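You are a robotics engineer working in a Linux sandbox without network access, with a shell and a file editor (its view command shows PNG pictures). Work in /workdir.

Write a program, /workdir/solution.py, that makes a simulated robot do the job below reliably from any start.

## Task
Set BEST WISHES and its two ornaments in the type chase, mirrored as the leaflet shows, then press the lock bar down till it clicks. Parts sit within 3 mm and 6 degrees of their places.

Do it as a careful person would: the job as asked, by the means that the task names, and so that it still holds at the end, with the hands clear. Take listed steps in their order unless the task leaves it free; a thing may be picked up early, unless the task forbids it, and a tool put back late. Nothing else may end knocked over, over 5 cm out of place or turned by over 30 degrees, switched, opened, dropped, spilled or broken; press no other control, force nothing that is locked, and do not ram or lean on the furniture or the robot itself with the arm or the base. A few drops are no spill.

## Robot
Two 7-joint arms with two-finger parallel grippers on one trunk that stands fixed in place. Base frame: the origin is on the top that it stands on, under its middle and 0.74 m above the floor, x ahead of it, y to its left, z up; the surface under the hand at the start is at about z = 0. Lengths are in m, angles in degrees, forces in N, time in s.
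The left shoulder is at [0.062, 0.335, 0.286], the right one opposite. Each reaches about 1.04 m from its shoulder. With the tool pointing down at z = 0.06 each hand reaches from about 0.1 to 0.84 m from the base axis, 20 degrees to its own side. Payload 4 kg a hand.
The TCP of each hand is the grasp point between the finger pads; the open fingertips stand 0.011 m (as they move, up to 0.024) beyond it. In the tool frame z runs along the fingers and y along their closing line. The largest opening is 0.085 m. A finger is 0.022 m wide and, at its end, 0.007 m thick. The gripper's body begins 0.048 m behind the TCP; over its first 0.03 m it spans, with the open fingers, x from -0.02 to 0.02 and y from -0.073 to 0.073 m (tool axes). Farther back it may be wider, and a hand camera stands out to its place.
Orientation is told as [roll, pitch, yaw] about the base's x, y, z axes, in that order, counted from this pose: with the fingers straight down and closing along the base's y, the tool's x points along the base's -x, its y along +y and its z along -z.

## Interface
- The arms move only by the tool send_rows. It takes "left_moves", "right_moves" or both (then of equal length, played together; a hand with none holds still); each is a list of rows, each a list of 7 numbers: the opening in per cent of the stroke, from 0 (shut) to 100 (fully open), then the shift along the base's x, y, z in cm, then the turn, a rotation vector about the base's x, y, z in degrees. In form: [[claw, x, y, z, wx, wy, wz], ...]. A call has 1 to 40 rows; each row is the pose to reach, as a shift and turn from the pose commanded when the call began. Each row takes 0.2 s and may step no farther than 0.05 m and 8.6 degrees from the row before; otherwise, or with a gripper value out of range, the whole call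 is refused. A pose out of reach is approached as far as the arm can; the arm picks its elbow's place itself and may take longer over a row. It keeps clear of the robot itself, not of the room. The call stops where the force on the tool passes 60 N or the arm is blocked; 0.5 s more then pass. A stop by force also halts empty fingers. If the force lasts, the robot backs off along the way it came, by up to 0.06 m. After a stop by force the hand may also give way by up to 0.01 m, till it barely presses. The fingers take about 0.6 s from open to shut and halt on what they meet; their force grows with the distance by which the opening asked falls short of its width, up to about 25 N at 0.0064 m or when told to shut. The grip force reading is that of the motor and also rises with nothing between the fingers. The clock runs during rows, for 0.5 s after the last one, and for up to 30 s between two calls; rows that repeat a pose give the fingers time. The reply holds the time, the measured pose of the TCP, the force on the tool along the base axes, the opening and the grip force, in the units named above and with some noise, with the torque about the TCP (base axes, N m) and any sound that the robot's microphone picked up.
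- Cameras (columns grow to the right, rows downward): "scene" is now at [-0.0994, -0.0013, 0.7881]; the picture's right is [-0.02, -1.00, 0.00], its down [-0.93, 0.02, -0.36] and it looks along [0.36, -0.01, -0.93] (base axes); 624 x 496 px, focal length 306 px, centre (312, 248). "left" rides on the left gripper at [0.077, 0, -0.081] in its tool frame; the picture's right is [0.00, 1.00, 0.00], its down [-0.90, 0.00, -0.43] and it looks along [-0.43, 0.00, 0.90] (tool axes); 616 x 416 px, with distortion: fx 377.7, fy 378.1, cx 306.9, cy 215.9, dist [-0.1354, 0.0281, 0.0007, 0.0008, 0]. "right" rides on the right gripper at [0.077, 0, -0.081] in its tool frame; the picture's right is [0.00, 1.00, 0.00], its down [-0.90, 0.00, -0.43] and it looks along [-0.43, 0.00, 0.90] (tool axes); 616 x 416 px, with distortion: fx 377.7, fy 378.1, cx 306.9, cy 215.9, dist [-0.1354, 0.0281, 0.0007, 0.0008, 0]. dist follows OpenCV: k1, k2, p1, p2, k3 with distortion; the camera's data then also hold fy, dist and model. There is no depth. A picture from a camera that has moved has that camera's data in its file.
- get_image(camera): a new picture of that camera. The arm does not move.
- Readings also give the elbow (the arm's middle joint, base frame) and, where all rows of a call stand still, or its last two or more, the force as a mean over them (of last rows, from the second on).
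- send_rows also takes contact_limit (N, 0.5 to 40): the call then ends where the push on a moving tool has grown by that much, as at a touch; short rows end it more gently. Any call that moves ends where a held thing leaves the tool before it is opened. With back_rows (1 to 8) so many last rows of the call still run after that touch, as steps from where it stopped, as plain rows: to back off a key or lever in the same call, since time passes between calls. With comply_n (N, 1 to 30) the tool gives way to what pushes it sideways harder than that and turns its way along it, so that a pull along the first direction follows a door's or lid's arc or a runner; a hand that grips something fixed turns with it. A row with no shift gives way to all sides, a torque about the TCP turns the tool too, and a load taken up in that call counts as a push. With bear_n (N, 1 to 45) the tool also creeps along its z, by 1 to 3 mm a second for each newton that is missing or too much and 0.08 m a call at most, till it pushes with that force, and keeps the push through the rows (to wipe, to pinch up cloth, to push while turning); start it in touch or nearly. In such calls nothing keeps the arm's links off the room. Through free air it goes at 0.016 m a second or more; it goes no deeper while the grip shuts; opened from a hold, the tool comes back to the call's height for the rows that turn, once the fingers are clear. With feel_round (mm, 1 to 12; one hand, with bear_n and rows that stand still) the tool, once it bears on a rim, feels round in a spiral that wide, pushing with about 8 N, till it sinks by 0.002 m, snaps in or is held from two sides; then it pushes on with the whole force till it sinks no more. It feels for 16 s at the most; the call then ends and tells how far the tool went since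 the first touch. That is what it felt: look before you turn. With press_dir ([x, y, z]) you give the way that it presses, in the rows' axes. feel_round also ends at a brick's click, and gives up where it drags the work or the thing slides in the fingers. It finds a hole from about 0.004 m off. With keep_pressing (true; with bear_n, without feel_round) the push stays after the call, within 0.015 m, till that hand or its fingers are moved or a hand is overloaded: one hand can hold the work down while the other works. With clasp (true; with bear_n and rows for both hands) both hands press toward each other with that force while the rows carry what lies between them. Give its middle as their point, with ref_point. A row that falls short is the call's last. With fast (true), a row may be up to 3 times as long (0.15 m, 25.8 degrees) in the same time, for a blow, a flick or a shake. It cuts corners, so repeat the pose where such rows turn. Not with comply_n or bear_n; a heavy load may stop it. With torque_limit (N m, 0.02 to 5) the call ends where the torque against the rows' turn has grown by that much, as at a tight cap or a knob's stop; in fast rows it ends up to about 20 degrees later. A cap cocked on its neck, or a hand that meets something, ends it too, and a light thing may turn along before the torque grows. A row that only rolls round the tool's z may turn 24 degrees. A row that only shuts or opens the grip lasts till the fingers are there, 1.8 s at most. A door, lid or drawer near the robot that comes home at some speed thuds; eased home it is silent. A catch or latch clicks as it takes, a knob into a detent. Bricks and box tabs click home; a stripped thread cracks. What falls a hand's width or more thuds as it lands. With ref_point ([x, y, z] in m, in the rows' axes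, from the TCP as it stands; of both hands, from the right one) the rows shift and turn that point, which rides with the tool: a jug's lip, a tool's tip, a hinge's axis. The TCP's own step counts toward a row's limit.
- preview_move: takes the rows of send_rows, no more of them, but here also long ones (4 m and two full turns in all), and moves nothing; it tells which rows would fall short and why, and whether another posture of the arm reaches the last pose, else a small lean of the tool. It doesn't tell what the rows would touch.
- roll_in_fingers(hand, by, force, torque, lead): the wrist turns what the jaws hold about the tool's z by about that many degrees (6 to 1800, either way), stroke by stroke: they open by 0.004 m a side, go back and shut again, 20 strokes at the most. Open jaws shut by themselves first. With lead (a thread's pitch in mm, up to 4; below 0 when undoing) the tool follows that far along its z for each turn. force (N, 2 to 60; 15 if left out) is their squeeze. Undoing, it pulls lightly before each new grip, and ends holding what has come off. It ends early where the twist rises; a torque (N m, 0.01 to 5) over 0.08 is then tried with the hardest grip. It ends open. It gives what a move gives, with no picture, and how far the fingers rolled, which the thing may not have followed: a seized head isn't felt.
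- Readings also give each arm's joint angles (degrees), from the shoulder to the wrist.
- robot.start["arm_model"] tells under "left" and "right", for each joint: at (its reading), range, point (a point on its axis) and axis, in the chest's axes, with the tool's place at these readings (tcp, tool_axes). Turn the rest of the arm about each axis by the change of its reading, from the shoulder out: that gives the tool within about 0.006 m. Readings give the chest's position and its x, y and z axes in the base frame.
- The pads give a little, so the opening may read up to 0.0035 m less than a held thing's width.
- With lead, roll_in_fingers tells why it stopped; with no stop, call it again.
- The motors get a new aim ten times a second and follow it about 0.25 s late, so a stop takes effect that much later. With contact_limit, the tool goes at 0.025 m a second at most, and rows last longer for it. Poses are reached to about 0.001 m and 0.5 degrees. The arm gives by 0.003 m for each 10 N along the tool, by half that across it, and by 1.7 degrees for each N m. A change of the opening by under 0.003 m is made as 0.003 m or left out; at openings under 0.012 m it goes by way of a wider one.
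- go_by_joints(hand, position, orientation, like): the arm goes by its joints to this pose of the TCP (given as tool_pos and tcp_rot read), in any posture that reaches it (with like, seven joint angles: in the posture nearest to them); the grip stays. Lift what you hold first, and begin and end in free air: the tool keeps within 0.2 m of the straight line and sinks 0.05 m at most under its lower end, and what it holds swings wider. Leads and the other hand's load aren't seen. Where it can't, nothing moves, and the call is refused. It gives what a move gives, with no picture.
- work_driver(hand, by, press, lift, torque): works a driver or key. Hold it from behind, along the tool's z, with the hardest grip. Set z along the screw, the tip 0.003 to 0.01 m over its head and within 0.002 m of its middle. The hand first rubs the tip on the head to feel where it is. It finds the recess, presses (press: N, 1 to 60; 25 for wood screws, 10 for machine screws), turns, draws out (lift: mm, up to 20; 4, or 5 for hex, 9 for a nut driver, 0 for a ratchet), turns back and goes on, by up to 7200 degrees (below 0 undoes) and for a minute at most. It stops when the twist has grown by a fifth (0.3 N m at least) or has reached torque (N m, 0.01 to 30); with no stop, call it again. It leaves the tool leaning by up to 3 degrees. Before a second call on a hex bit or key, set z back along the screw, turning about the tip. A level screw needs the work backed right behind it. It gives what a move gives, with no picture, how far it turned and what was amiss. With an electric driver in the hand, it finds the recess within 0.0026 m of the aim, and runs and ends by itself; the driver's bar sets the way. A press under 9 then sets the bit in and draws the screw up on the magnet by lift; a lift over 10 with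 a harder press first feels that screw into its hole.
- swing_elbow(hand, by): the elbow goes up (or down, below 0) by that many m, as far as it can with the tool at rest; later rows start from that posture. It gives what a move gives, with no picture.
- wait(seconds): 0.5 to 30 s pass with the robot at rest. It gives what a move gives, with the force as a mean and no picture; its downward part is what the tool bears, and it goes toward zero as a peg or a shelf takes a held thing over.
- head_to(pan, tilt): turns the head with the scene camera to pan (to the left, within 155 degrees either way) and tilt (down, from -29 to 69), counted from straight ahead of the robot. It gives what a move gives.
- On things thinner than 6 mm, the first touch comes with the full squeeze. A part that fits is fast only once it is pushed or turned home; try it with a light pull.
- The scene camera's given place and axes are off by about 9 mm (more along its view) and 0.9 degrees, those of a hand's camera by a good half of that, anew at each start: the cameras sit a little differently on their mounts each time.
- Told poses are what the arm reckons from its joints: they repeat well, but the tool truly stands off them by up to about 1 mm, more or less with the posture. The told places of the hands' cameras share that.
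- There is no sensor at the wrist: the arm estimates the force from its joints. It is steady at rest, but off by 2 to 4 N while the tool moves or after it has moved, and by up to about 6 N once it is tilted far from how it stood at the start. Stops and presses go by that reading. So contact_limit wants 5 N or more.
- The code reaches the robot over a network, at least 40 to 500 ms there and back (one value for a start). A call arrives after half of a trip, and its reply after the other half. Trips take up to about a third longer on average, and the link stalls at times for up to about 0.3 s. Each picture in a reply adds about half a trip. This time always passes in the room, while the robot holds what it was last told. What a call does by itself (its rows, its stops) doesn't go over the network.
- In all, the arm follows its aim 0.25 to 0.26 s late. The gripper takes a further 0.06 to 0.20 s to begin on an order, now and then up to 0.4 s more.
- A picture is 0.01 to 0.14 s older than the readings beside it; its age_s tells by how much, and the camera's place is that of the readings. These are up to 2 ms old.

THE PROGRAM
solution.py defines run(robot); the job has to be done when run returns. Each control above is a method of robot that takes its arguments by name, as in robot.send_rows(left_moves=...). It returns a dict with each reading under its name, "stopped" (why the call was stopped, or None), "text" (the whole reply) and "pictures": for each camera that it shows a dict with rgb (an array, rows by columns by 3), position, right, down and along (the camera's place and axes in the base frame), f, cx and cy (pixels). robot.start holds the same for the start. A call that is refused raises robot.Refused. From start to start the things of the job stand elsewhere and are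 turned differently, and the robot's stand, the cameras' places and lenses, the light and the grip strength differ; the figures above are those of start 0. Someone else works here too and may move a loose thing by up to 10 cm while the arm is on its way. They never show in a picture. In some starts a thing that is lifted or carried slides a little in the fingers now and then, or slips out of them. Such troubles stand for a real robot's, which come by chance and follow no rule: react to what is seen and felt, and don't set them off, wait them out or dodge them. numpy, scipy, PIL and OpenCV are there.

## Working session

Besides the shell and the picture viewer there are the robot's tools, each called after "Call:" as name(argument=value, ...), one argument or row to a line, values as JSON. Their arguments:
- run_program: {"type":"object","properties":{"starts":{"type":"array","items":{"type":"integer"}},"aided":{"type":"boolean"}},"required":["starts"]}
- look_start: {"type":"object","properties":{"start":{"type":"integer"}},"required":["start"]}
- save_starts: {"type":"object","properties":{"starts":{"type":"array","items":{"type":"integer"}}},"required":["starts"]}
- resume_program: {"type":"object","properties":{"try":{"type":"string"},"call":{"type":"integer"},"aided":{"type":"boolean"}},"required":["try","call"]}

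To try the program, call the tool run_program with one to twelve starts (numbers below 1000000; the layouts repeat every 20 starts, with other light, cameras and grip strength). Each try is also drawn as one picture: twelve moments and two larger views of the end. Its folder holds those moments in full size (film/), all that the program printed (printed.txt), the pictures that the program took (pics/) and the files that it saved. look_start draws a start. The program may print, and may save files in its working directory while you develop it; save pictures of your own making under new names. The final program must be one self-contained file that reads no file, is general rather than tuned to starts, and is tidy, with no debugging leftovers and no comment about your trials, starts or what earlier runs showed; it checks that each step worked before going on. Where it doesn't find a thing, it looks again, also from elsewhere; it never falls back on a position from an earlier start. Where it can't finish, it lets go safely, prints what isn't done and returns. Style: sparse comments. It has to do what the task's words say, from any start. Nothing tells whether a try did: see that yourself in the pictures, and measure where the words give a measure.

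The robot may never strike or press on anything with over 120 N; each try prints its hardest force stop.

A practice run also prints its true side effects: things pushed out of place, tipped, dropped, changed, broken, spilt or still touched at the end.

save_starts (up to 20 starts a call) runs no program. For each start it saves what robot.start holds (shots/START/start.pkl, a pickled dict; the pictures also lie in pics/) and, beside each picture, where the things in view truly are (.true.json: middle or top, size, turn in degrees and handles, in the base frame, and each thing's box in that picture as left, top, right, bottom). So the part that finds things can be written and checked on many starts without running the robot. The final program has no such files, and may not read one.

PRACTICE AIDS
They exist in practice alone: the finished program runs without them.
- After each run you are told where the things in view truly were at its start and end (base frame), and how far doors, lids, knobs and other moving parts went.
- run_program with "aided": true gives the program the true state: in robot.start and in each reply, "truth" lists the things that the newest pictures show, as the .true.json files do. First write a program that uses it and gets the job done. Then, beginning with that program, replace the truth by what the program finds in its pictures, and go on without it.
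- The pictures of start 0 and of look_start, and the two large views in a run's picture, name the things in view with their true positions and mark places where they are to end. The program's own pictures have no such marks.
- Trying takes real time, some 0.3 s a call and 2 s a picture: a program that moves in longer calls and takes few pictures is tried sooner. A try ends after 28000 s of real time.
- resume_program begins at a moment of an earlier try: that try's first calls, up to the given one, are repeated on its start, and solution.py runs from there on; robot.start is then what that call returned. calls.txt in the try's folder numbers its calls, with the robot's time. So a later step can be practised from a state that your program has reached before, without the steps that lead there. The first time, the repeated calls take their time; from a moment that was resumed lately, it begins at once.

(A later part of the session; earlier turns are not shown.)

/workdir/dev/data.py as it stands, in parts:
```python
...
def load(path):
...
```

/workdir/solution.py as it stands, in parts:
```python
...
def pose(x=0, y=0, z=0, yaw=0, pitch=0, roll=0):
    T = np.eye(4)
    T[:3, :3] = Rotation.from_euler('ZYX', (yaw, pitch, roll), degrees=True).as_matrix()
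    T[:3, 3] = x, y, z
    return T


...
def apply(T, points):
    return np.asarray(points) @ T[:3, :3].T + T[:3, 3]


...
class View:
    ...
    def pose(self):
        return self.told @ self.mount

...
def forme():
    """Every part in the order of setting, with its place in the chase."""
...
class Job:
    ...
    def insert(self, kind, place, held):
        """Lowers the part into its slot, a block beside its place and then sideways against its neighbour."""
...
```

Call:
run_program(
  starts=[61210,61211,61212,61213,61214,61215,61216,61217,61218,61219],
)

```text
start 61210: the program ran to its end; ended at 478 s after 283 calls; force stops 0; side effects: none; picture: runs/027_start61210/film.png
truly, at the start (base frame, m): type chase middle [0.224, 0.145, 0.01], turned -101.0 degrees; heart ornament block middle [0.275, -0.125, 0.016], turned -90.0 degrees; letter t block middle [0.202, 0.352, 0.016], turned -87.0 degrees; letter s block middle [0.205, -0.23, 0.016], turned -90.0 degrees; letter e block middle [0.275, 0.302, 0.016], turned -87.0 degrees; letter b block middle [0.199, 0.406, 0.016], turned -87.0 degrees; daisy ornament block middle [0.275, -0.18, 0.016], turned -90.0 degrees; letter s block middle [0.272, 0.356, 0.016], turned -87.0 degrees; letter e block middle [0.275, -0.23, 0.016], turned -90.0 degrees; letter h block middle [0.205, -0.125, 0.016], turned -90.0 degrees; letter s block middle [0.269, 0.41, 0.016], turned -87.0 degrees; letter i block middle [0.205, 0.298, 0.016], turned -87.0 degrees; letter w block middle [0.205, -0.18, 0.016], turned -90.0 degrees; lock bar middle [0.24, -0.274, 0.02], turned -90.0 degrees; type leaflet middle [0.491, 0.047, 0.133], turned -83.0 degrees; green type tray middle [0.24, -0.195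, 0.006], turned -90.0 degrees
truly, at the end (base frame, m): type chase middle [0.224, 0.145, 0.01], turned -101.0 degrees; heart ornament block middle [0.259, 0.2, 0.022], turned -101.0 degrees; letter t block middle [0.254, 0.181, 0.022], turned -101.0 degrees; letter s block middle [0.251, 0.162, 0.022], turned -101.0 degrees; letter e block middle [0.247, 0.144, 0.022], turned -101.0 degrees; letter b block middle [0.244, 0.126, 0.022], turned -101.0 degrees; daisy ornament block middle [0.24, 0.104, 0.022], turned -101.0 degrees; letter s block middle [0.214, 0.21, 0.022], turned -101.0 degrees; letter e block middle [0.21, 0.192, 0.022], turned -101.0 degrees; letter h block middle [0.206, 0.173, 0.022], turned -101.0 degrees; letter s block middle [0.203, 0.153, 0.022], turned -101.0 degrees; letter i block middle [0.2, 0.137, 0.022], turned -101.0 degrees; letter w block middle [0.196, 0.116, 0.022], turned -101.0 degrees; lock bar middle [0.213, 0.085, 0.026], turned -101.0 degrees
The forme is set and the bar has clicked.

start 61211: the program ran to its end; ended at 399 s after 287 calls; force stops 0; side effects: none; picture: runs/027_start61211/film.png
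truly, at the start (base frame, m): type chase middle [0.268, 0.09, 0.01], turned -82.0 degrees; heart ornament block middle [0.325, -0.175, 0.016], turned -90.0 degrees; letter t block middle [0.255, 0.307, 0.016], turned -90.0 degrees; letter s block middle [0.255, -0.28, 0.016], turned -90.0 degrees; letter e block middle [0.325, 0.253, 0.016], turned -90.0 degrees; letter b block middle [0.255, 0.361, 0.016], turned -90.0 degrees; daisy ornament block middle [0.325, -0.23, 0.016], turned -90.0 degrees; letter s block middle [0.325, 0.307, 0.016], turned -90.0 degrees; letter e block middle [0.325, -0.28, 0.016], turned -90.0 degrees; letter h block middle [0.255, -0.175, 0.016], turned -90.0 degrees; letter s block middle [0.325, 0.361, 0.016], turned -90.0 degrees; letter i block middle [0.255, 0.253, 0.016], turned -90.0 degrees; letter w block middle [0.255, -0.23, 0.016], turned -90.0 degrees; lock bar middle [0.29, -0.324, 0.02], turned -90.0 degrees; type leaflet middle [0.551, -0.006, 0.133], turned -98.0 degrees; linen tub middle [0.4, -0.52, 0.035], turned -90.0 degrees
truly, at the end (base frame, m): type chase middle [0.268, 0.09, 0.01], turned -82.0 degrees; heart ornament block middle [0.282, 0.153, 0.022], turned -82.0 degrees; letter t block middle [0.285, 0.133, 0.022], turned -82.0 degrees; letter s block middle [0.288, 0.115, 0.022], turned -82.0 degrees; letter e block middle [0.291, 0.097, 0.022], turned -82.0 degrees; letter b block middle [0.294, 0.078, 0.022], turned -82.0 degrees; daisy ornament block middle [0.296, 0.057, 0.022], turned -82.0 degrees; letter s block middle [0.237, 0.148, 0.022], turned -82.0 degrees; letter e block middle [0.239, 0.13, 0.022], turned -82.0 degrees; letter h block middle [0.242, 0.11, 0.022], turned -82.0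 degrees; letter s block middle [0.245, 0.09, 0.022], turned -82.0 degrees; letter i block middle [0.247, 0.074, 0.022], turned -82.0 degrees; letter w block middle [0.25, 0.053, 0.022], turned -82.0 degrees; lock bar middle [0.277, 0.03, 0.026], turned -82.0 degrees
The forme is set and the bar has clicked.

start 61212: the program ran to its end; ended at 479 s after 279 calls; force stops 0; side effects: none; picture: runs/027_start61212/film.png
truly, at the start (base frame, m): type chase middle [0.237, 0.151, 0.01], turned -97.0 degrees; heart ornament block middle [0.272, -0.123, 0.016], turned -87.0 degrees; letter t block middle [0.205, 0.357, 0.016], turned -90.0 degrees; letter s block middle [0.208, -0.231, 0.016], turned -87.0 degrees; letter e block middle [0.275, 0.303, 0.016], turned -90.0 degrees; letter b block middle [0.205, 0.411, 0.016], turned -90.0 degrees; daisy ornament block middle [0.275, -0.178, 0.016], turned -87.0 degrees; letter s block middle [0.275, 0.357, 0.016], turned -90.0 degrees; letter e block middle [0.278, -0.227, 0.016], turned -87.0 degrees; letter h block middle [0.202, -0.127, 0.016], turned -87.0 degrees; letter s block middle [0.275, 0.411, 0.016], turned -90.0 degrees; letter i block middle [0.205, 0.303, 0.016], turned -90.0 degrees; letter w block middle [0.205, -0.181, 0.016], turned -87.0 degrees; lock bar middle [0.245, -0.273, 0.02], turned -87.0 degrees; type leaflet middle [0.505, 0.048, 0.133], turned -75.0 degrees; linen tub middle [0.35, -0.47, 0.035], turned -90.0 degrees
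truly, at the end (base frame, m): type chase middle [0.237, 0.151, 0.01], turned -97.0 degrees; heart ornament block middle [0.267, 0.208, 0.022], turned -97.0 degrees; letter t block middle [0.265, 0.188, 0.022], turned -97.0 degrees; letter s block middle [0.263, 0.17, 0.022], turned -97.0 degrees; letter e block middle [0.261, 0.152, 0.022], turned -97.0 degrees; letter b block middle [0.259, 0.133, 0.022], turned -97.0 degrees; daisy ornament block middle [0.256, 0.111, 0.022], turned -97.0 degrees; letter s block middle [0.222, 0.215, 0.022], turned -97.0 degrees; letter e block middle [0.219, 0.197, 0.022], turned -97.0 degrees; letter h block middle [0.217, 0.177, 0.022], turned -97.0 degrees; letter s block middle [0.215, 0.157, 0.022], turned -97.0 degrees; letter i block middle [0.213, 0.141, 0.022], turned -97.0 degrees; letter w block middle [0.211, 0.12, 0.022], turned -97.0 degrees; lock bar middle [0.23, 0.09, 0.026], turned -97.0 degrees
The forme is set and the bar has clicked.

start 61213: the program ran to its end; ended at 498 s after 296 calls; force stops 0; side effects: none; picture: runs/027_start61213/film.png
truly, at the start (base frame, m): type chase middle [0.212, 0.103, 0.01], turned -86.0 degrees; heart ornament block middle [0.271, -0.178, 0.016], turned -89.0 degrees; letter t block middle [0.202, 0.302, 0.016], turned -92.0 degrees; letter s block middle [0.201, -0.284, 0.016], turned -89.0 degrees; letter e block middle [0.271, 0.246, 0.016], turned -92.0 degrees; letter b block middle [0.203, 0.356, 0.016], turned -92.0 degrees; daisy ornament block middle [0.271, -0.233, 0.016], turned -89.0 degrees; letter s block middle [0.272, 0.3, 0.016], turned -92.0 degrees; letter e block middle [0.271, -0.283, 0.016], turned -89.0 degrees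; letter h block middle [0.201, -0.179, 0.016], turned -89.0 degrees; letter s block middle [0.273, 0.354, 0.016], turned -92.0 degrees; letter i block middle [0.201, 0.248, 0.016], turned -92.0 degrees; letter w block middle [0.201, -0.234, 0.016], turned -89.0 degrees; lock bar middle [0.237, -0.328, 0.02], turned -89.0 degrees; type leaflet middle [0.516, 0.016, 0.133], turned -86.0 degrees; cream napkin middle [0.313, -0.531, 0.028], its own corners [[0.417, -0.483, 0.015], [0.416, -0.555, 0.005], [0.216, -0.599, 0.049], [0.282, -0.457, 0.005]], 28% lying open
truly, at the end (base frame, m): type chase middle [0.212, 0.103, 0.01], turned -86.0 degrees; heart ornament block middle [0.23, 0.164, 0.022], turned -86.0 degrees; letter t block middle [0.232, 0.144, 0.022], turned -86.0 degrees; letter s block middle [0.233, 0.126, 0.022], turned -86.0 degrees; letter e block middle [0.235, 0.107, 0.022], turned -86.0 degrees; letter b block middle [0.236, 0.088, 0.022], turned -86.0 degrees; daisy ornament block middle [0.237, 0.067, 0.022], turned -86.0 degrees; letter s block middle [0.185, 0.162, 0.022], turned -86.0 degrees; letter e block middle [0.186, 0.144, 0.022], turned -86.0 degrees; letter h block middle [0.187, 0.124, 0.022], turned -86.0 degrees; letter s block middle [0.189, 0.104, 0.022], turned -86.0 degrees; letter i block middle [0.19, 0.088, 0.022], turned -86.0 degrees; letter w block middle [0.191, 0.067, 0.022], turned -86.0 degrees; lock bar middle [0.216, 0.042, 0.026], turned -86.0 degrees
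The forme is set and the bar has clicked.

start 61214: the program ran to its end; ended at 388 s after 278 calls; force stops 0; side effects: none; picture: runs/027_start61214/film.png
truly, at the start (base frame, m): type chase middle [0.227, 0.138, 0.01], turned -95.0 degrees; heart ornament block middle [0.275, -0.125, 0.016], turned -90.0 degrees; letter t block middle [0.205, 0.357, 0.016], turned -90.0 degrees; letter s block middle [0.205, -0.23, 0.016], turned -90.0 degrees; letter e block middle [0.275, 0.303, 0.016], turned -90.0 degrees; letter b block middle [0.205, 0.411, 0.016], turned -90.0 degrees; daisy ornament block middle [0.275, -0.18, 0.016], turned -90.0 degrees; letter s block middle [0.275, 0.357, 0.016], turned -90.0 degrees; letter e block middle [0.275, -0.23, 0.016], turned -90.0 degrees; letter h block middle [0.205, -0.125, 0.016], turned -90.0 degrees; letter s block middle [0.275, 0.411, 0.016], turned -90.0 degrees; letter i block middle [0.205, 0.303, 0.016], turned -90.0 degrees; letter w block middle [0.205, -0.18, 0.016], turned -90.0 degrees; lock bar middle [0.24, -0.274, 0.02], turned -90.0 degrees; linen tub middle [0.35, -0.47, 0.035], turned -90.0 degrees; type leaflet middle [0.495, 0.047, 0.133], turned -90.0 degrees
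truly, at the end (base frame, m): type chase middle [0.227, 0.138, 0.01], turned -95.0 degrees; heart ornament block middle [0.256, 0.196, 0.022], turned -95.0 degrees; letter t block middle [0.254, 0.176, 0.022], turned -95.0 degrees; letter s block middle [0.253, 0.157, 0.022], turned -96.0 degrees; letter e block middle [0.25, 0.139, 0.022], turned -96.0 degrees; letter b block middle [0.249, 0.12, 0.022], turned -96.0 degrees; daisy ornament block middle [0.247, 0.099, 0.022], turned -96.0 degrees; letter s block middle [0.21, 0.202, 0.022], turned -95.0 degrees; letter e block middle [0.209, 0.183, 0.022], turned -95.0 degrees; letter h block middle [0.207, 0.164, 0.022], turned -95.0 degrees; letter s block middle [0.205, 0.143, 0.022], turned -95.0 degrees; letter i block middle [0.203, 0.127, 0.022], turned -95.0 degrees; letter w block middle [0.202, 0.106, 0.022], turned -95.0 degrees; lock bar middle [0.222, 0.077, 0.026], turned -95.0 degrees
The forme is set and the bar has clicked.

start 61215: the program ran to its end; ended at 381 s after 279 calls; force stops 0; side effects: none; picture: runs/027_start61215/film.png
truly, at the start (base frame, m): type chase middle [0.22, 0.146, 0.01], turned -98.0 degrees; heart ornament block middle [0.278, -0.129, 0.016], turned -93.0 degrees; letter t block middle [0.205, 0.357, 0.016], turned -90.0 degrees; letter s block middle [0.203, -0.231, 0.016], turned -93.0 degrees; letter e block middle [0.275, 0.303, 0.016], turned -90.0 degrees; letter b block middle [0.205, 0.411, 0.016], turned -90.0 degrees; daisy ornament block middle [0.276, -0.184, 0.016], turned -93.0 degrees; letter s block middle [0.275, 0.357, 0.016], turned -90.0 degrees; letter e block middle [0.273, -0.234, 0.016], turned -93.0 degrees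; letter h block middle [0.209, -0.126, 0.016], turned -93.0 degrees; letter s block middle [0.275, 0.411, 0.016], turned -90.0 degrees; letter i block middle [0.205, 0.303, 0.016], turned -90.0 degrees; letter w block middle [0.206, -0.181, 0.016], turned -93.0 degrees; lock bar middle [0.236, -0.276, 0.02], turned -93.0 degrees; type leaflet middle [0.515, 0.059, 0.133], turned -87.0 degrees; linen tub middle [0.35, -0.47, 0.035], turned -90.0 degrees
truly, at the end (base frame, m): type chase middle [0.22, 0.146, 0.01], turned -98.0 degrees; heart ornament block middle [0.252, 0.202, 0.022], turned -98.0 degrees; letter t block middle [0.249, 0.182, 0.022], turned -98.0 degrees; letter s block middle [0.246, 0.164, 0.022], turned -98.0 degrees; letter e block middle [0.244, 0.146, 0.022], turned -98.0 degrees; letter b block middle [0.241, 0.127, 0.022], turned -98.0 degrees; daisy ornament block middle [0.238, 0.106, 0.022], turned -98.0 degrees; letter s block middle [0.206, 0.21, 0.022], turned -98.0 degrees; letter e block middle [0.204, 0.192, 0.022], turned -98.0 degrees; letter h block middle [0.201, 0.172, 0.022], turned -98.0 degrees; letter s block middle [0.198, 0.152, 0.022], turned -98.0 degrees; letter i block middle [0.196, 0.136, 0.022], turned -98.0 degrees; letter w block middle [0.193, 0.115, 0.022], turned -98.0 degrees; lock bar middle [0.212, 0.085, 0.026], turned -98.0 degrees
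The forme is set and the bar has clicked.

start 61216: the program ran to its end; ended at 500 s after 311 calls; force stops 0; side effects: none; picture: runs/027_start61216/film.png
truly, at the start (base frame, m): type chase middle [0.263, 0.099, 0.01], turned -91.0 degrees; heart ornament block middle [0.33, -0.176, 0.016], turned -91.0 degrees; letter t block middle [0.255, 0.307, 0.016], turned -90.0 degrees; letter s block middle [0.258, -0.279, 0.016], turned -91.0 degrees; letter e block middle [0.325, 0.253, 0.016], turned -90.0 degrees; letter b block middle [0.255, 0.361, 0.016], turned -90.0 degrees; daisy ornament block middle [0.329, -0.231, 0.016], turned -91.0 degrees; letter s block middle [0.325, 0.307, 0.016], turned -90.0 degrees; letter e block middle [0.328, -0.281, 0.016], turned -91.0 degrees; letter h block middle [0.26, -0.174, 0.016], turned -91.0 degrees; letter s block middle [0.325, 0.361, 0.016], turned -90.0 degrees; letter i block middle [0.255, 0.253, 0.016], turned -90.0 degrees; letter w block middle [0.259, -0.229, 0.016], turned -91.0 degrees; lock bar middle [0.291, -0.324, 0.02], turned -91.0 degrees; type leaflet middle [0.553, -0.007, 0.133], turned -102.0 degrees; cream napkin middle [0.363, -0.531, 0.028], its own corners [[0.467, -0.483, 0.015], [0.466, -0.555, 0.005], [0.266, -0.599, 0.049], [0.332, -0.457, 0.005]], 28% lying open
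truly, at the end (base frame, m): type chase middle [0.263, 0.099, 0.01], turned -91.0 degrees; heart ornament block middle [0.288, 0.159, 0.022], turned -92.0 degrees; letter t block middle [0.288, 0.139, 0.022], turned -92.0 degrees; letter s block middle [0.287, 0.12, 0.022], turned -92.0 degrees; letter e block middle [0.287, 0.102, 0.022], turned -92.0 degrees; letter b block middle [0.286, 0.083, 0.022], turned -92.0 degrees; daisy ornament block middle [0.285, 0.061, 0.022], turned -92.0 degrees; letter s block middle [0.242, 0.161, 0.022], turned -91.0 degrees; letter e block middle [0.241, 0.143, 0.022], turned -91.0 degrees; letter h block middle [0.241, 0.123, 0.022], turned -91.0 degrees; letter s block middle [0.24, 0.103, 0.022], turned -91.0 degrees; letter i block middle [0.24, 0.086, 0.022], turned -92.0 degrees; letter w block middle [0.24, 0.065, 0.022], turned -92.0 degrees; lock bar middle [0.262, 0.038, 0.026], turned -92.0 degrees
The forme is set and the bar has clicked.

start 61217: the program ran to its end; ended at 403 s after 279 calls; force stops 0; side effects: none; picture: runs/027_start61217/film.png
truly, at the start (base frame, m): type chase middle [0.242, 0.146, 0.01], turned -94.0 degrees; heart ornament block middle [0.275, -0.125, 0.016], turned -90.0 degrees; letter t block middle [0.205, 0.357, 0.016], turned -90.0 degrees; letter s block middle [0.205, -0.23, 0.016], turned -90.0 degrees; letter e block middle [0.275, 0.303, 0.016], turned -90.0 degrees; letter b block middle [0.205, 0.411, 0.016], turned -90.0 degrees; daisy ornament block middle [0.275, -0.18, 0.016], turned -90.0 degrees; letter s block middle [0.275, 0.357, 0.016], turned -90.0 degrees; letter e block middle [0.275, -0.23, 0.016], turned -90.0 degrees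; letter h block middle [0.205, -0.125, 0.016], turned -90.0 degrees; letter s block middle [0.275, 0.411, 0.016], turned -90.0 degrees; letter i block middle [0.205, 0.303, 0.016], turned -90.0 degrees; letter w block middle [0.205, -0.18, 0.016], turned -90.0 degrees; lock bar middle [0.24, -0.274, 0.02], turned -90.0 degrees; type leaflet middle [0.519, 0.061, 0.133], turned -80.0 degrees; linen tub middle [0.35, -0.47, 0.035], turned -90.0 degrees
truly, at the end (base frame, m): type chase middle [0.242, 0.146, 0.01], turned -94.0 degrees; heart ornament block middle [0.269, 0.204, 0.022], turned -94.0 degrees; letter t block middle [0.267, 0.184, 0.022], turned -94.0 degrees; letter s block middle [0.266, 0.166, 0.022], turned -94.0 degrees; letter e block middle [0.265, 0.147, 0.022], turned -94.0 degrees; letter b block middle [0.264, 0.129, 0.022], turned -94.0 degrees; daisy ornament block middle [0.263, 0.107, 0.022], turned -94.0 degrees; letter s block middle [0.223, 0.209, 0.022], turned -94.0 degrees; letter e block middle [0.221, 0.19, 0.022], turned -94.0 degrees; letter h block middle [0.221, 0.171, 0.022], turned -94.0 degrees; letter s block middle [0.219, 0.15, 0.022], turned -94.0 degrees; letter i block middle [0.218, 0.134, 0.022], turned -94.0 degrees; letter w block middle [0.217, 0.113, 0.022], turned -94.0 degrees; lock bar middle [0.238, 0.085, 0.026], turned -94.0 degrees
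The forme is set and the bar has clicked.

start 61218: the program ran to its end; ended at 470 s after 283 calls; force stops 0; side effects: none; picture: runs/027_start61218/film.png
truly, at the start (base frame, m): type chase middle [0.263, 0.11, 0.01], turned -95.0 degrees; heart ornament block middle [0.325, -0.175, 0.016], turned -90.0 degrees; letter t block middle [0.255, 0.307, 0.016], turned -90.0 degrees; letter s block middle [0.255, -0.28, 0.016], turned -90.0 degrees; letter e block middle [0.325, 0.253, 0.016], turned -90.0 degrees; letter b block middle [0.255, 0.361, 0.016], turned -90.0 degrees; daisy ornament block middle [0.325, -0.23, 0.016], turned -90.0 degrees; letter s block middle [0.325, 0.307, 0.016], turned -90.0 degrees; letter e block middle [0.325, -0.28, 0.016], turned -90.0 degrees; letter h block middle [0.255, -0.175, 0.016], turned -90.0 degrees; letter s block middle [0.325, 0.361, 0.016], turned -90.0 degrees; letter i block middle [0.255, 0.253, 0.016], turned -90.0 degrees; letter w block middle [0.255, -0.23, 0.016], turned -90.0 degrees; lock bar middle [0.29, -0.324, 0.02], turned -90.0 degrees; type leaflet middle [0.532, 0.021, 0.133], turned -101.0 degrees; cream napkin middle [0.363, -0.531, 0.028], its own corners [[0.467, -0.483, 0.015], [0.466, -0.555, 0.005], [0.266, -0.599, 0.049], [0.332, -0.457, 0.005]], 28% lying open
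truly, at the end (base frame, m): type chase middle [0.263, 0.11, 0.01], turned -95.0 degrees; heart ornament block middle [0.292, 0.167, 0.022], turned -95.0 degrees; letter t block middle [0.289, 0.148, 0.022], turned -95.0 degrees; letter s block middle [0.288, 0.129, 0.022], turned -95.0 degrees; letter e block middle [0.286, 0.111, 0.022], turned -95.0 degrees; letter b block middle [0.284, 0.092, 0.022], turned -95.0 degrees; daisy ornament block middle [0.282, 0.07, 0.022], turned -95.0 degrees; letter s block middle [0.246, 0.173, 0.022], turned -95.0 degrees; letter e block middle [0.244, 0.155, 0.022], turned -95.0 degrees; letter h block middle [0.243, 0.135, 0.022], turned -95.0 degrees; letter s block middle [0.241, 0.115, 0.022], turned -95.0 degrees; letter i block middle [0.239, 0.099, 0.022], turned -95.0 degrees; letter w block middle [0.237, 0.078, 0.022], turned -95.0 degrees; lock bar middle [0.257, 0.049, 0.026], turned -95.0 degrees
The forme is set and the bar has clicked.

start 61219: the program ran to its end; ended at 390 s after 278 calls; force stops 0; side effects: none; picture: runs/027_start61219/film.png
truly, at the start (base frame, m): type chase middle [0.297, 0.114, 0.01], turned -87.0 degrees; heart ornament block middle [0.325, -0.175, 0.016], turned -90.0 degrees; letter t block middle [0.255, 0.307, 0.016], turned -90.0 degrees; letter s block middle [0.255, -0.28, 0.016], turned -90.0 degrees; letter e block middle [0.325, 0.253, 0.016], turned -90.0 degrees; letter b block middle [0.255, 0.361, 0.016], turned -90.0 degrees; daisy ornament block middle [0.325, -0.23, 0.016], turned -90.0 degrees; letter s block middle [0.325, 0.307, 0.016], turned -90.0 degrees; letter e block middle [0.325, -0.28, 0.016], turned -90.0 degrees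; letter h block middle [0.255, -0.175, 0.016], turned -90.0 degrees; letter s block middle [0.325, 0.361, 0.016], turned -90.0 degrees; letter i block middle [0.255, 0.253, 0.016], turned -90.0 degrees; letter w block middle [0.255, -0.23, 0.016], turned -90.0 degrees; lock bar middle [0.29, -0.324, 0.02], turned -90.0 degrees; type leaflet middle [0.533, 0.014, 0.133], turned -93.0 degrees; linen tub middle [0.4, -0.52, 0.035], turned -90.0 degrees
truly, at the end (base frame, m): type chase middle [0.297, 0.114, 0.01], turned -87.0 degrees; heart ornament block middle [0.317, 0.175, 0.022], turned -87.0 degrees; letter t block middle [0.317, 0.155, 0.022], turned -87.0 degrees; letter s block middle [0.319, 0.136, 0.022], turned -87.0 degrees; letter e block middle [0.319, 0.118, 0.022], turned -87.0 degrees; letter b block middle [0.32, 0.099, 0.022], turned -87.0 degrees; daisy ornament block middle [0.322, 0.077, 0.022], turned -87.0 degrees; letter s block middle [0.271, 0.174, 0.022], turned -87.0 degrees; letter e block middle [0.272, 0.156, 0.022], turned -87.0 degrees; letter h block middle [0.273, 0.136, 0.022], turned -87.0 degrees; letter s block middle [0.273, 0.115, 0.022], turned -87.0 degrees; letter i block middle [0.275, 0.099, 0.022], turned -87.0 degrees; letter w block middle [0.275, 0.078, 0.022], turned -87.0 degrees; lock bar middle [0.3, 0.052, 0.026], turned -87.0 degrees
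The forme is set and the bar has clicked.
```

```bash
cd /workdir; sed -n 60,85p runs/026_start61209/calls.txt | cut -c1-200; ls runs/026_start61209/pics | wc -l; ls runs/026_start61209/pics | head; ls runs/026_start61209
```

```text
60 104.8 s go_by_joints
61 108.6 s go_by_joints
62 110.0 s send_rows
63 110.1 s get_image
64 116.6 s send_rows
65 119.2 s go_by_joints
66 123.1 s go_by_joints
67 126.9 s go_by_joints
68 127.0 s preview_move
69 129.6 s send_rows
70 129.7 s get_image
71 130.8 s send_rows
72 132.5 s send_rows
73 133.7 s send_rows
74 135.1 s send_rows
75 138.7 s send_rows
76 138.8 s get_image
77 139.9 s send_rows
78 140.0 s get_image
79 142.5 s send_rows
80 144.1 s send_rows
81 145.5 s send_rows
82 146.9 s send_rows
83 147.0 s get_image
84 147.2 s preview_move
85 149.3 s send_rows
162
000_left.json
000_left.png
000_right.json
000_right.png
000_scene.json
000_scene.png
007_scene.json
007_scene.png
011_right.json
011_right.png
calls.txt
film
film.png
pics
printed.txt
solution.py
```

```bash
cd /workdir; cat runs/026_start61209/pics/011_right.json | head -c 600; echo; python3 - <<'EOF'
import glob,json,os,numpy as np
for d in ['026_start61200','026_start61201','026_start61202','026_start61203','026_start61209','027_start61210','027_start61211','027_start61213','027_start61216','027_start61218']:
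    fs=sorted(glob.glob(f'runs/{d}/pics/*.json'))
    out=[]
    for f in fs:
        n=os.path.basename(f)[:-5]
        if 'scene' in n or n.startswith('000'): continue
        j=json.load(open(f)); p=np.array(j['position'])*1e3
        out.append((n,p))
    print(d,len(out),' '.join('%s(%d,%d,%d)'%(n[:5],*p) for n,p in out[20:] if p[2]>200 ))
EOF
```

```text
{"position": [0.2003, 0.2438, 0.2306], "right": [1.0, -0.0006, -0.0009], "down": [-0.0002, -0.901, 0.4339], "along": [-0.001, -0.4339, -0.901], "f": 377.7, "cx": 306.9, "cy": 215.9, "fy": 378.1, "dist": [-0.1354, 0.0281, 0.0007, 0.0008, 0], "model": "radial", "age_s": 0.047}
026_start61200 72 311_l(219,119,262)
026_start61201 74 320_l(269,104,270)
026_start61202 72 335_l(234,50,271)
026_start61203 72 332_l(231,85,270)
026_start61209 77 078_l(275,-121,271) 220_r(204,151,272) 295_r(204,303,272) 352_l(205,117,258)
027_start61210 74 266_r(205,294,271) 323_l(224,120,262)
027_start61211 74 322_l(268,93,271)
027_start61213 72 337_l(212,85,265)
027_start61216 84 262_r(261,98,271) 264_r(236,58,271) 266_r(286,138,271) 268_r(238,102,271) 351_l(263,102,270)
027_start61218 74 095_r(255,304,271) 321_l(264,111,270)
```

```bash
cd /workdir; cat > dev/sheet.py <<'EOF'
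import sys,glob,os,cv2,numpy as np
rows=[]
for spec in sys.argv[2:]:
    d,a,n=spec.split(':'); fs=[f for f in sorted(glob.glob(f'runs/{d}/pics/*.png')) if int(os.path.basename(f)[:3])>=int(a)][:int(n)]
    ims=[]
    for f in fs:
        im=cv2.resize(cv2.imread(f),(330,223),interpolation=cv2.INTER_AREA); cv2.putText(im,d[-5:]+' '+os.path.basename(f)[:5],(4,16),0,.55,(0,255,255),2); ims.append(im)
    while len(ims)%5: ims.append(np.zeros((223,330,3),np.uint8))
    rows+=[np.hstack(ims[i:i+5]) for i in range(0,len(ims),5)]
cv2.imwrite(sys.argv[1],np.vstack(rows))
EOF
python3 dev/sheet.py dev/s1.png 026_start61209:70:5 026_start61209:205:5 026_start61209:280:5 027_start61216:250:10
python3 - <<'EOF'
import glob,json,os,numpy as np
def seq(d):
    L=[l.split() for l in open(f'/workdir/runs/{d}/calls.txt') if l[0].isdigit()]
    return ''.join({'send_rows':'s','get_image':'I','go_by_joints':'J','preview_move':'p'}.get(l[3],'?') for l in L)
for d in ['026_start61200','026_start61201','026_start61202','026_start61203','027_start61210','027_start61211','027_start61213','027_start61218','026_start61209','027_start61216']:
    s=seq(d); print(d[-5:], s[44:].replace('p',' p'))
EOF
```

```text
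61200 sIsIsIsJJJ psIsssssIsIssssI psIsssssIsIssssIsJJJ psIsssssIsIssssIsJJJ psIsssssIsIssssI psIsssssIsIssssI psIsssssIsIssssI psIsssssIsIssssI psIsssssIsIssssI psIsssssIsIssssI psIsssssIsIssssI psIsssssIsIssssIsJJJ psIsssssIsIssssI psIsssssIsIsssssIsJJ
61201 sIsIsI psIsssssIsIssssIsJJJ psIsssssIsIssssIsJJJ psIsssssIsIssssI psIsssssIsIssssIsJJJ psIsssssIsIssssI psIsssssIsIssssI psIsssssIsIssssI psIsssssIsIssssI psIsssssIsIssssI psIsssssIsIssssI psIsssssIsIssssIsJJJ psIsssssIsIsssIsIssssI psIsssssIsIsssssIsJJ
61202 sIsIsI psIsssssIsIssssIsJJJ psIsssssIsIssssIsJJJ psIsssssIsIssssI psIsssssIsIssssIsJJJ psIsssssIsIssssIsJJJ psIsssssIsIssssIsJJJ psIsssssIsIssssIsJJJ psIsssssIsIssssI psIsssssIsIssssIsJJJ psIsssssIsIssssI psIsssssIsIssssIsJJJ psIsssssIsIssssI psIsssssIsIsssssIsJJ
61203 sIsIsI psIsssssIsIssssIsJJJ psIsssssIsIssssIsJJJ psIsssssIsIssssIsJJJ psIsssssIsIssssI psIsssssIsIssssIsJJJ psIsssssIsIssssIsJJJ psIsssssIsIssssIsJJJ psIsssssIsIssssI psIsssssIsIssssIsJJJ psIsssssIsIssssI psIsssssIsIsssssIsJJJ psIsssssIsIssssI psIsssssIsIsssssIsJJ
61210 sIsIsIsJJJ psIsssssIsIssssI psIsssssIsIssssIsJJJ psIsssssIsIssssIsJJJ psIsssssIsIssssI psIsssssIsIssssI psIsssssIsIssssI psIsssssIsIssssI psIsssssIsIssssI psIsssssIsIssssI psIsssssIsIssssI psIsI psIsssssIsIssssIsJJJ psIsssssIsIssssI psIsssssIsIsssssIsJJ
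61211 sIsIsI psIsssssIsIsssssIsJJJ psIsssssIsIssssIsJJJ psIsssssIsIssssI psIsssssIsIssssIsJJJ psIsssssIsIssssI psIsssssIsIssssI psIsssssIsIssssI psIsssssIsIssssI psIsssssIsIsssIsIssssI psIsssssIsIssssI psIsssssIsIsssssIsJJJ psIsssssIsIsssssI psIsssssIsIsssssIsJJ
61213 sIsIsI psIsssssIsIsssssIsJJJ psIsssssIsIssssIsJJJ psIsssssIsIssssIsJJJ psIsssssIsIssssI psIsssssIsIssssIsJJJ psIsssssIsIssssIsJJJ psIsssssIsIssssIsJJJ psIsssssIsIsssssI psIsssssIsIssssIsJJJ psIsssssIsIssssI psIsssssIsIssssIsJJJ psIsssssIsIssssI psIsssssIsIsssssIsJJ
61218 sIsIsI psIsssssIsIssssIsJJJ psIsI psIsssssIsIssssIsJJJ psIsssssIsIssssI psIsssssIsIssssIsJJJ psIsssssIsIssssI psIsssssIsIssssI psIsssssIsIssssI psIsssssIsIssssI psIsssssIsIssssI psIsssssIsIssssI psIsssssIsIssssIsJJJ psIsssssIsIssssI psIsssssIsIsssssIsJJ
61209 sIsIsIsJJJ psIsJJJsIsJJJ psIsssssIsIssssI psIsssssIsIssssIsJJJ psIsssssIsIssssIsJJJ psIsssssIsIssssI psIsssssIsIssssI psIsssssIsIssssI psIsssssIsIssssIsIsJJJ psIsssssIsIssssIsJJJ psIsssssIsIssssI psIsssssIsIssssI psIssssssssssI psIsssssIsIssssIsJJJ psIsssssIsIssssI psIsssssIsIsssssIsJJ
61216 sIsIsI psIsssssIsIssssIsJJJ psIsssssIsIssssIsJJJ psIsssssIsIssssI psIsssssIsIssssIsJJJ psIsssssIsIssssI psIsssssIsIssssI psIsssssIsIssssI psIsssssIsIssssI psIsssssIsIssssI psIsssssIsIssssIsIsIsIsIsIsIsIsI psIsssssIsIssssI psIsssssIsIssssIsJJJ psIsssssIsIssssI psIsssssIsIssssssIsJJ
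```

View /workdir/dev/s1.png

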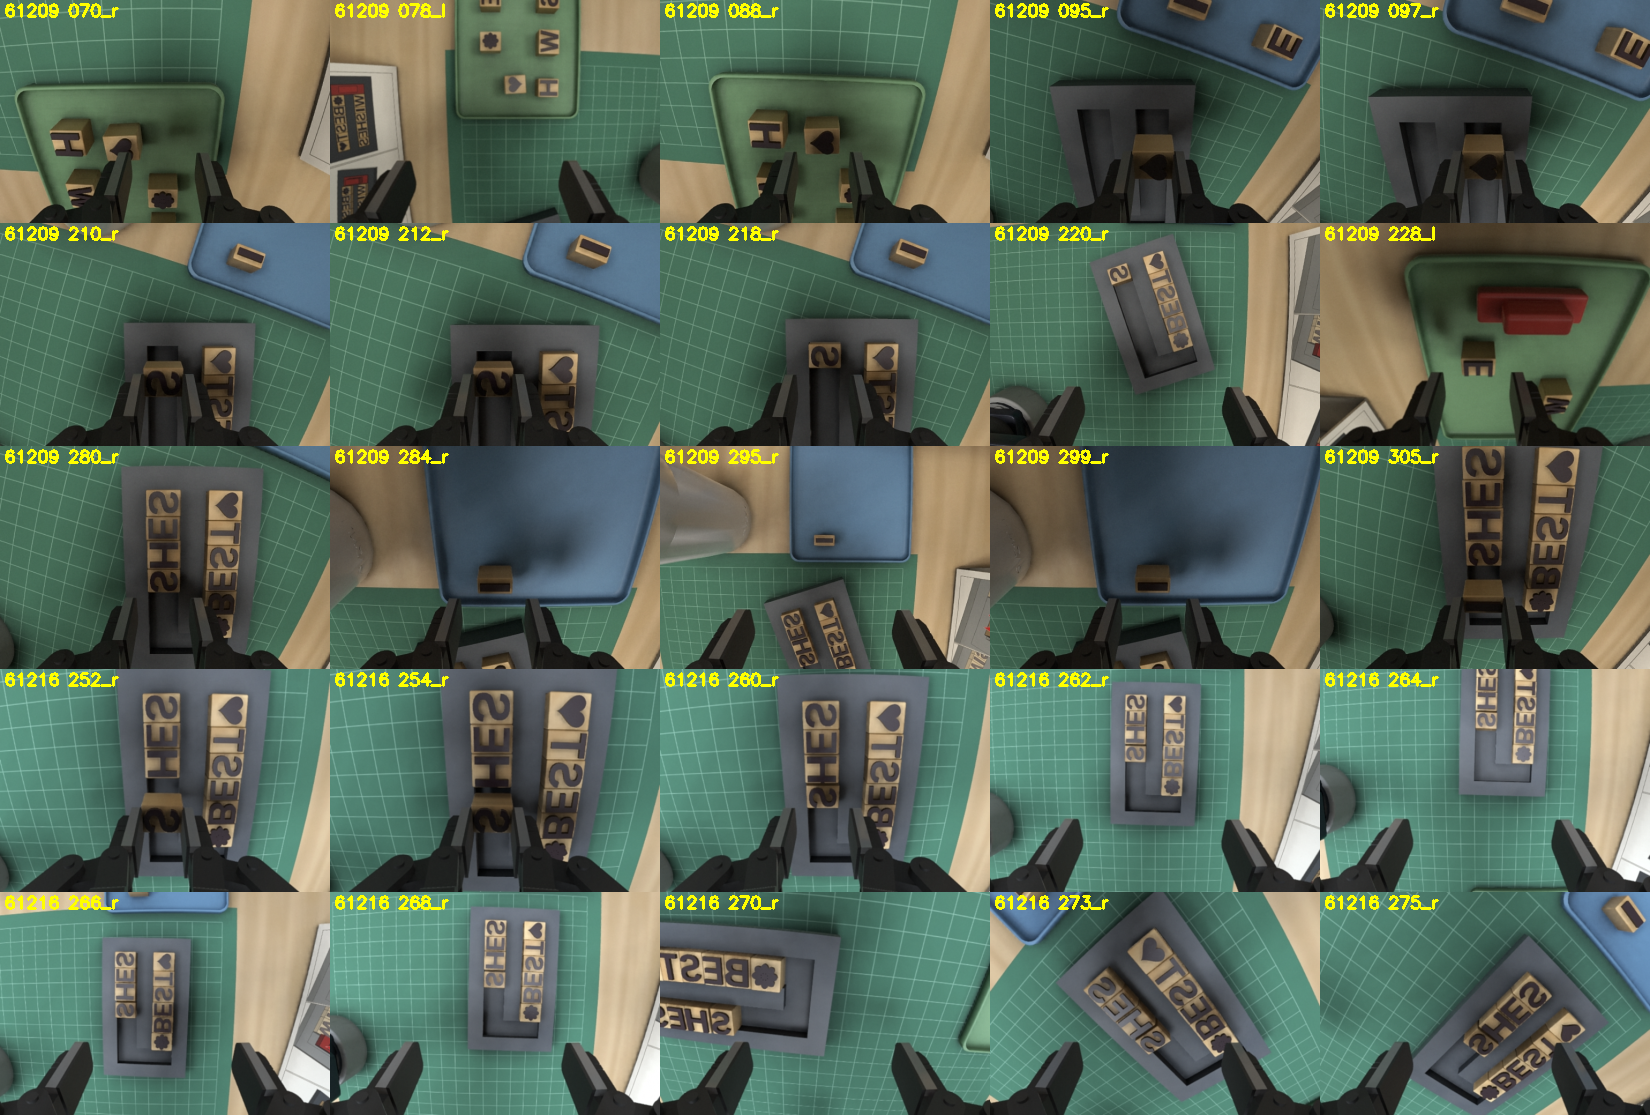

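```bash
cd /workdir; python3 - <<'EOF'
import cv2,glob,os,numpy as np
def g(d,a): return [f for f in sorted(glob.glob(f'runs/{d}/pics/*.png')) if int(os.path.basename(f)[:3])>=a][0]
fs=[g('027_start61216',a) for a in (254,260,270,276,281,292)]+[g('027_start61210',a) for a in (262,)]+[g('027_start61218',a) for a in (91,)]+[g('027_start61216',351)]
ims=[]
for f in fs:
    im=cv2.resize(cv2.imread(f),(540,365)); cv2.putText(im,f.split('/')[1][-5:]+' '+os.path.basename(f)[:5],(4,18),0,.6,(0,255,255),2); ims.append(im)
cv2.imwrite('dev/s2.png',np.vstack([np.hstack(ims[i:i+3]) for i in (0,3,6)]))
EOF
sed -n 283,297p runs/026_start61209/calls.txt; cmp solution.py runs/027_start61219/solution.py && echo same; ls
```

```text
283 425.2 s send_rows
284 427.0 s send_rows
285 428.2 s send_rows
286 429.6 s send_rows
287 432.7 s send_rows
288 432.8 s get_image
289 433.9 s send_rows
290 434.0 s get_image
291 436.6 s send_rows
292 438.2 s send_rows
293 439.2 s send_rows
294 440.6 s send_rows
295 440.7 s get_image
296 440.9 s preview_move
297 444.1 s send_rows
same
dev
log.txt
pics
runs
shots
solution.py
src
start0
```

View /workdir/dev/s2.png

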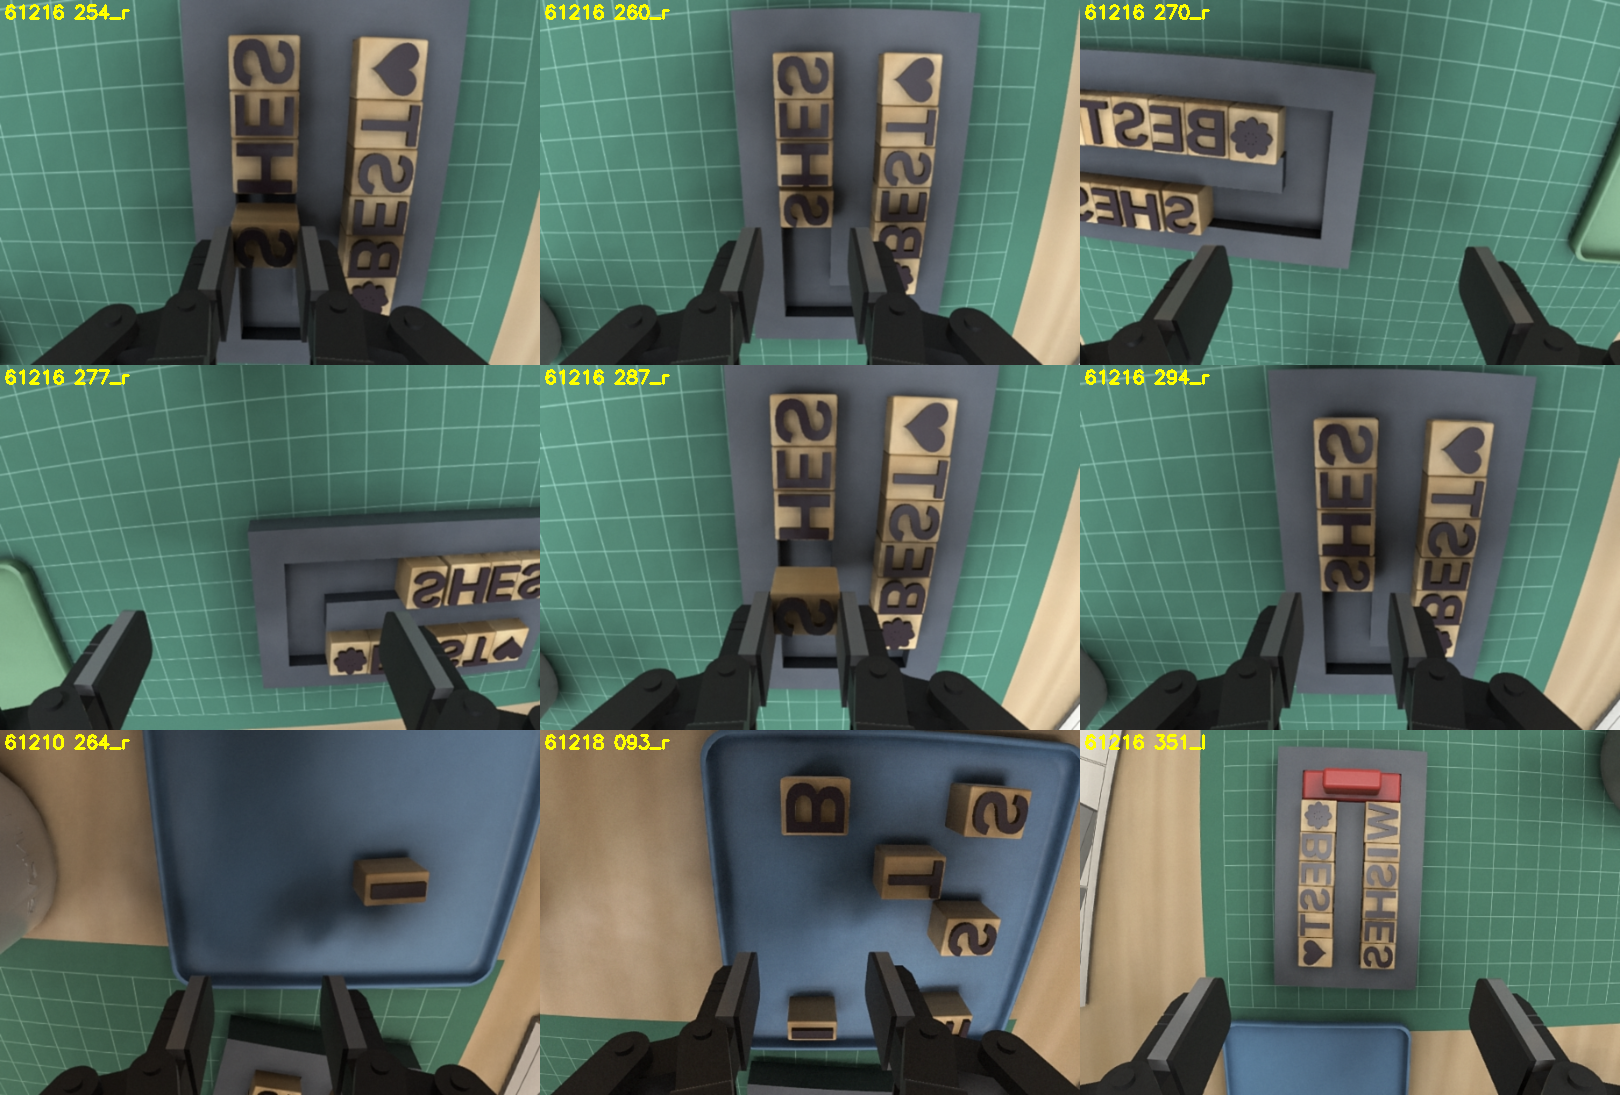

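```bash
cd /workdir; cat > dev/final_check.py <<'EOF'
import sys,numpy as np
sys.path.insert(0,'/workdir'); import solution as S
D='''217 145 -98|248 201 246 181 243 163 240 145 237 126 235 105 203 209 201 191 198 171 195 151 192 135 190 114 209 84
270 102 -102|305 156 301 137 297 118 293 101 289 82 285 61 260 167 256 149 252 130 248 110 245 94 241 74 257 42
233 49 -104|271 102 266 83 261 64 257 47 251 28 247 7 226 115 221 97 217 78 211 58 208 42 203 22 218 -10
233 84 -62|225 148 234 130 243 114 251 97 261 81 271 61 183 127 192 111 201 94 211 76 218 61 229 43 261 30
255 99 -86|273 161 274 140 276 122 277 104 279 85 280 63 227 159 229 140 230 121 232 100 233 84 235 63 259 38
226 163 -90|249 223 249 203 249 184 249 166 248 147 248 125 203 224 203 206 203 186 202 166 203 150 203 129 225 101
293 94 -82|307 157 310 137 313 119 315 101 318 82 321 61 262 152 264 134 267 114 270 94 272 78 275 57 302 34
242 158 -97|272 215 270 195 268 176 265 158 263 139 261 118 226 221 225 203 222 184 219 163 218 147 216 126 235 97
205 155 -98|237 211 233 191 231 173 229 155 225 136 222 115 191 219 189 201 186 181 182 161 181 145 178 124 197 94
205 151 -72|208 215 214 196 220 179 226 161 232 143 239 123 165 202 170 185 177 166 183 147 188 131 195 112 225 93
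224 145 -101|259 200 254 181 251 162 247 144 244 126 240 104 214 210 210 192 206 173 203 153 200 137 196 116 213 85
268 90 -82|282 153 285 133 288 115 291 97 294 78 296 57 237 148 239 130 242 110 245 90 247 74 250 53 277 30
237 151 -97|267 208 265 188 263 170 261 152 259 133 256 111 222 215 219 197 217 177 215 157 213 141 211 120 230 90
212 103 -86|230 164 232 144 233 126 235 107 236 88 237 67 185 162 186 144 187 124 189 104 190 88 191 67 216 42
227 138 -95|256 196 254 176 253 157 250 139 249 120 247 99 210 202 209 183 207 164 205 143 203 127 202 106 222 77
220 146 -98|252 202 249 182 246 164 244 146 241 127 238 106 206 210 204 192 201 172 198 152 196 136 193 115 212 85
263 99 -91|288 159 288 139 287 120 287 102 286 83 285 61 242 161 241 143 241 123 240 103 240 86 240 65 262 38
242 146 -94|269 204 267 184 266 166 265 147 264 129 263 107 223 209 221 190 221 171 219 150 218 134 217 113 238 85
263 110 -95|292 167 289 148 288 129 286 111 284 92 282 70 246 173 244 155 243 135 241 115 239 99 237 78 257 49
297 114 -87|317 175 317 155 319 136 319 118 320 99 322 77 271 174 272 156 273 136 273 115 275 99 275 78 300 52'''
P=np.array([T[:3,3] for _,T in S.forme()]); w=[]
for l in D.split('\n'):
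    c,p=l.split('|'); x,y,a=map(float,c.split()); p=np.array(p.split(),float).reshape(13,2)
    w.append(np.linalg.norm(S.apply(S.pose(x,y,0,a),P)[:,:2]-p,axis=1).max())
print(np.round(w,1), max(w))
EOF
python3 dev/final_check.py; cmp solution.py dev/final_v2.py && echo "solution.py is the tested clean file"; rm -rf __pycache__
```

```text
[0.9 0.6 1.2 1.4 1.3 1.5 0.7 1.6 1.  1.4 1.  1.1 1.1 1.2 1.4 1.  1.4 1.4
 1.5 1.5] 1.613145059051753
solution.py is the tested clean file
```

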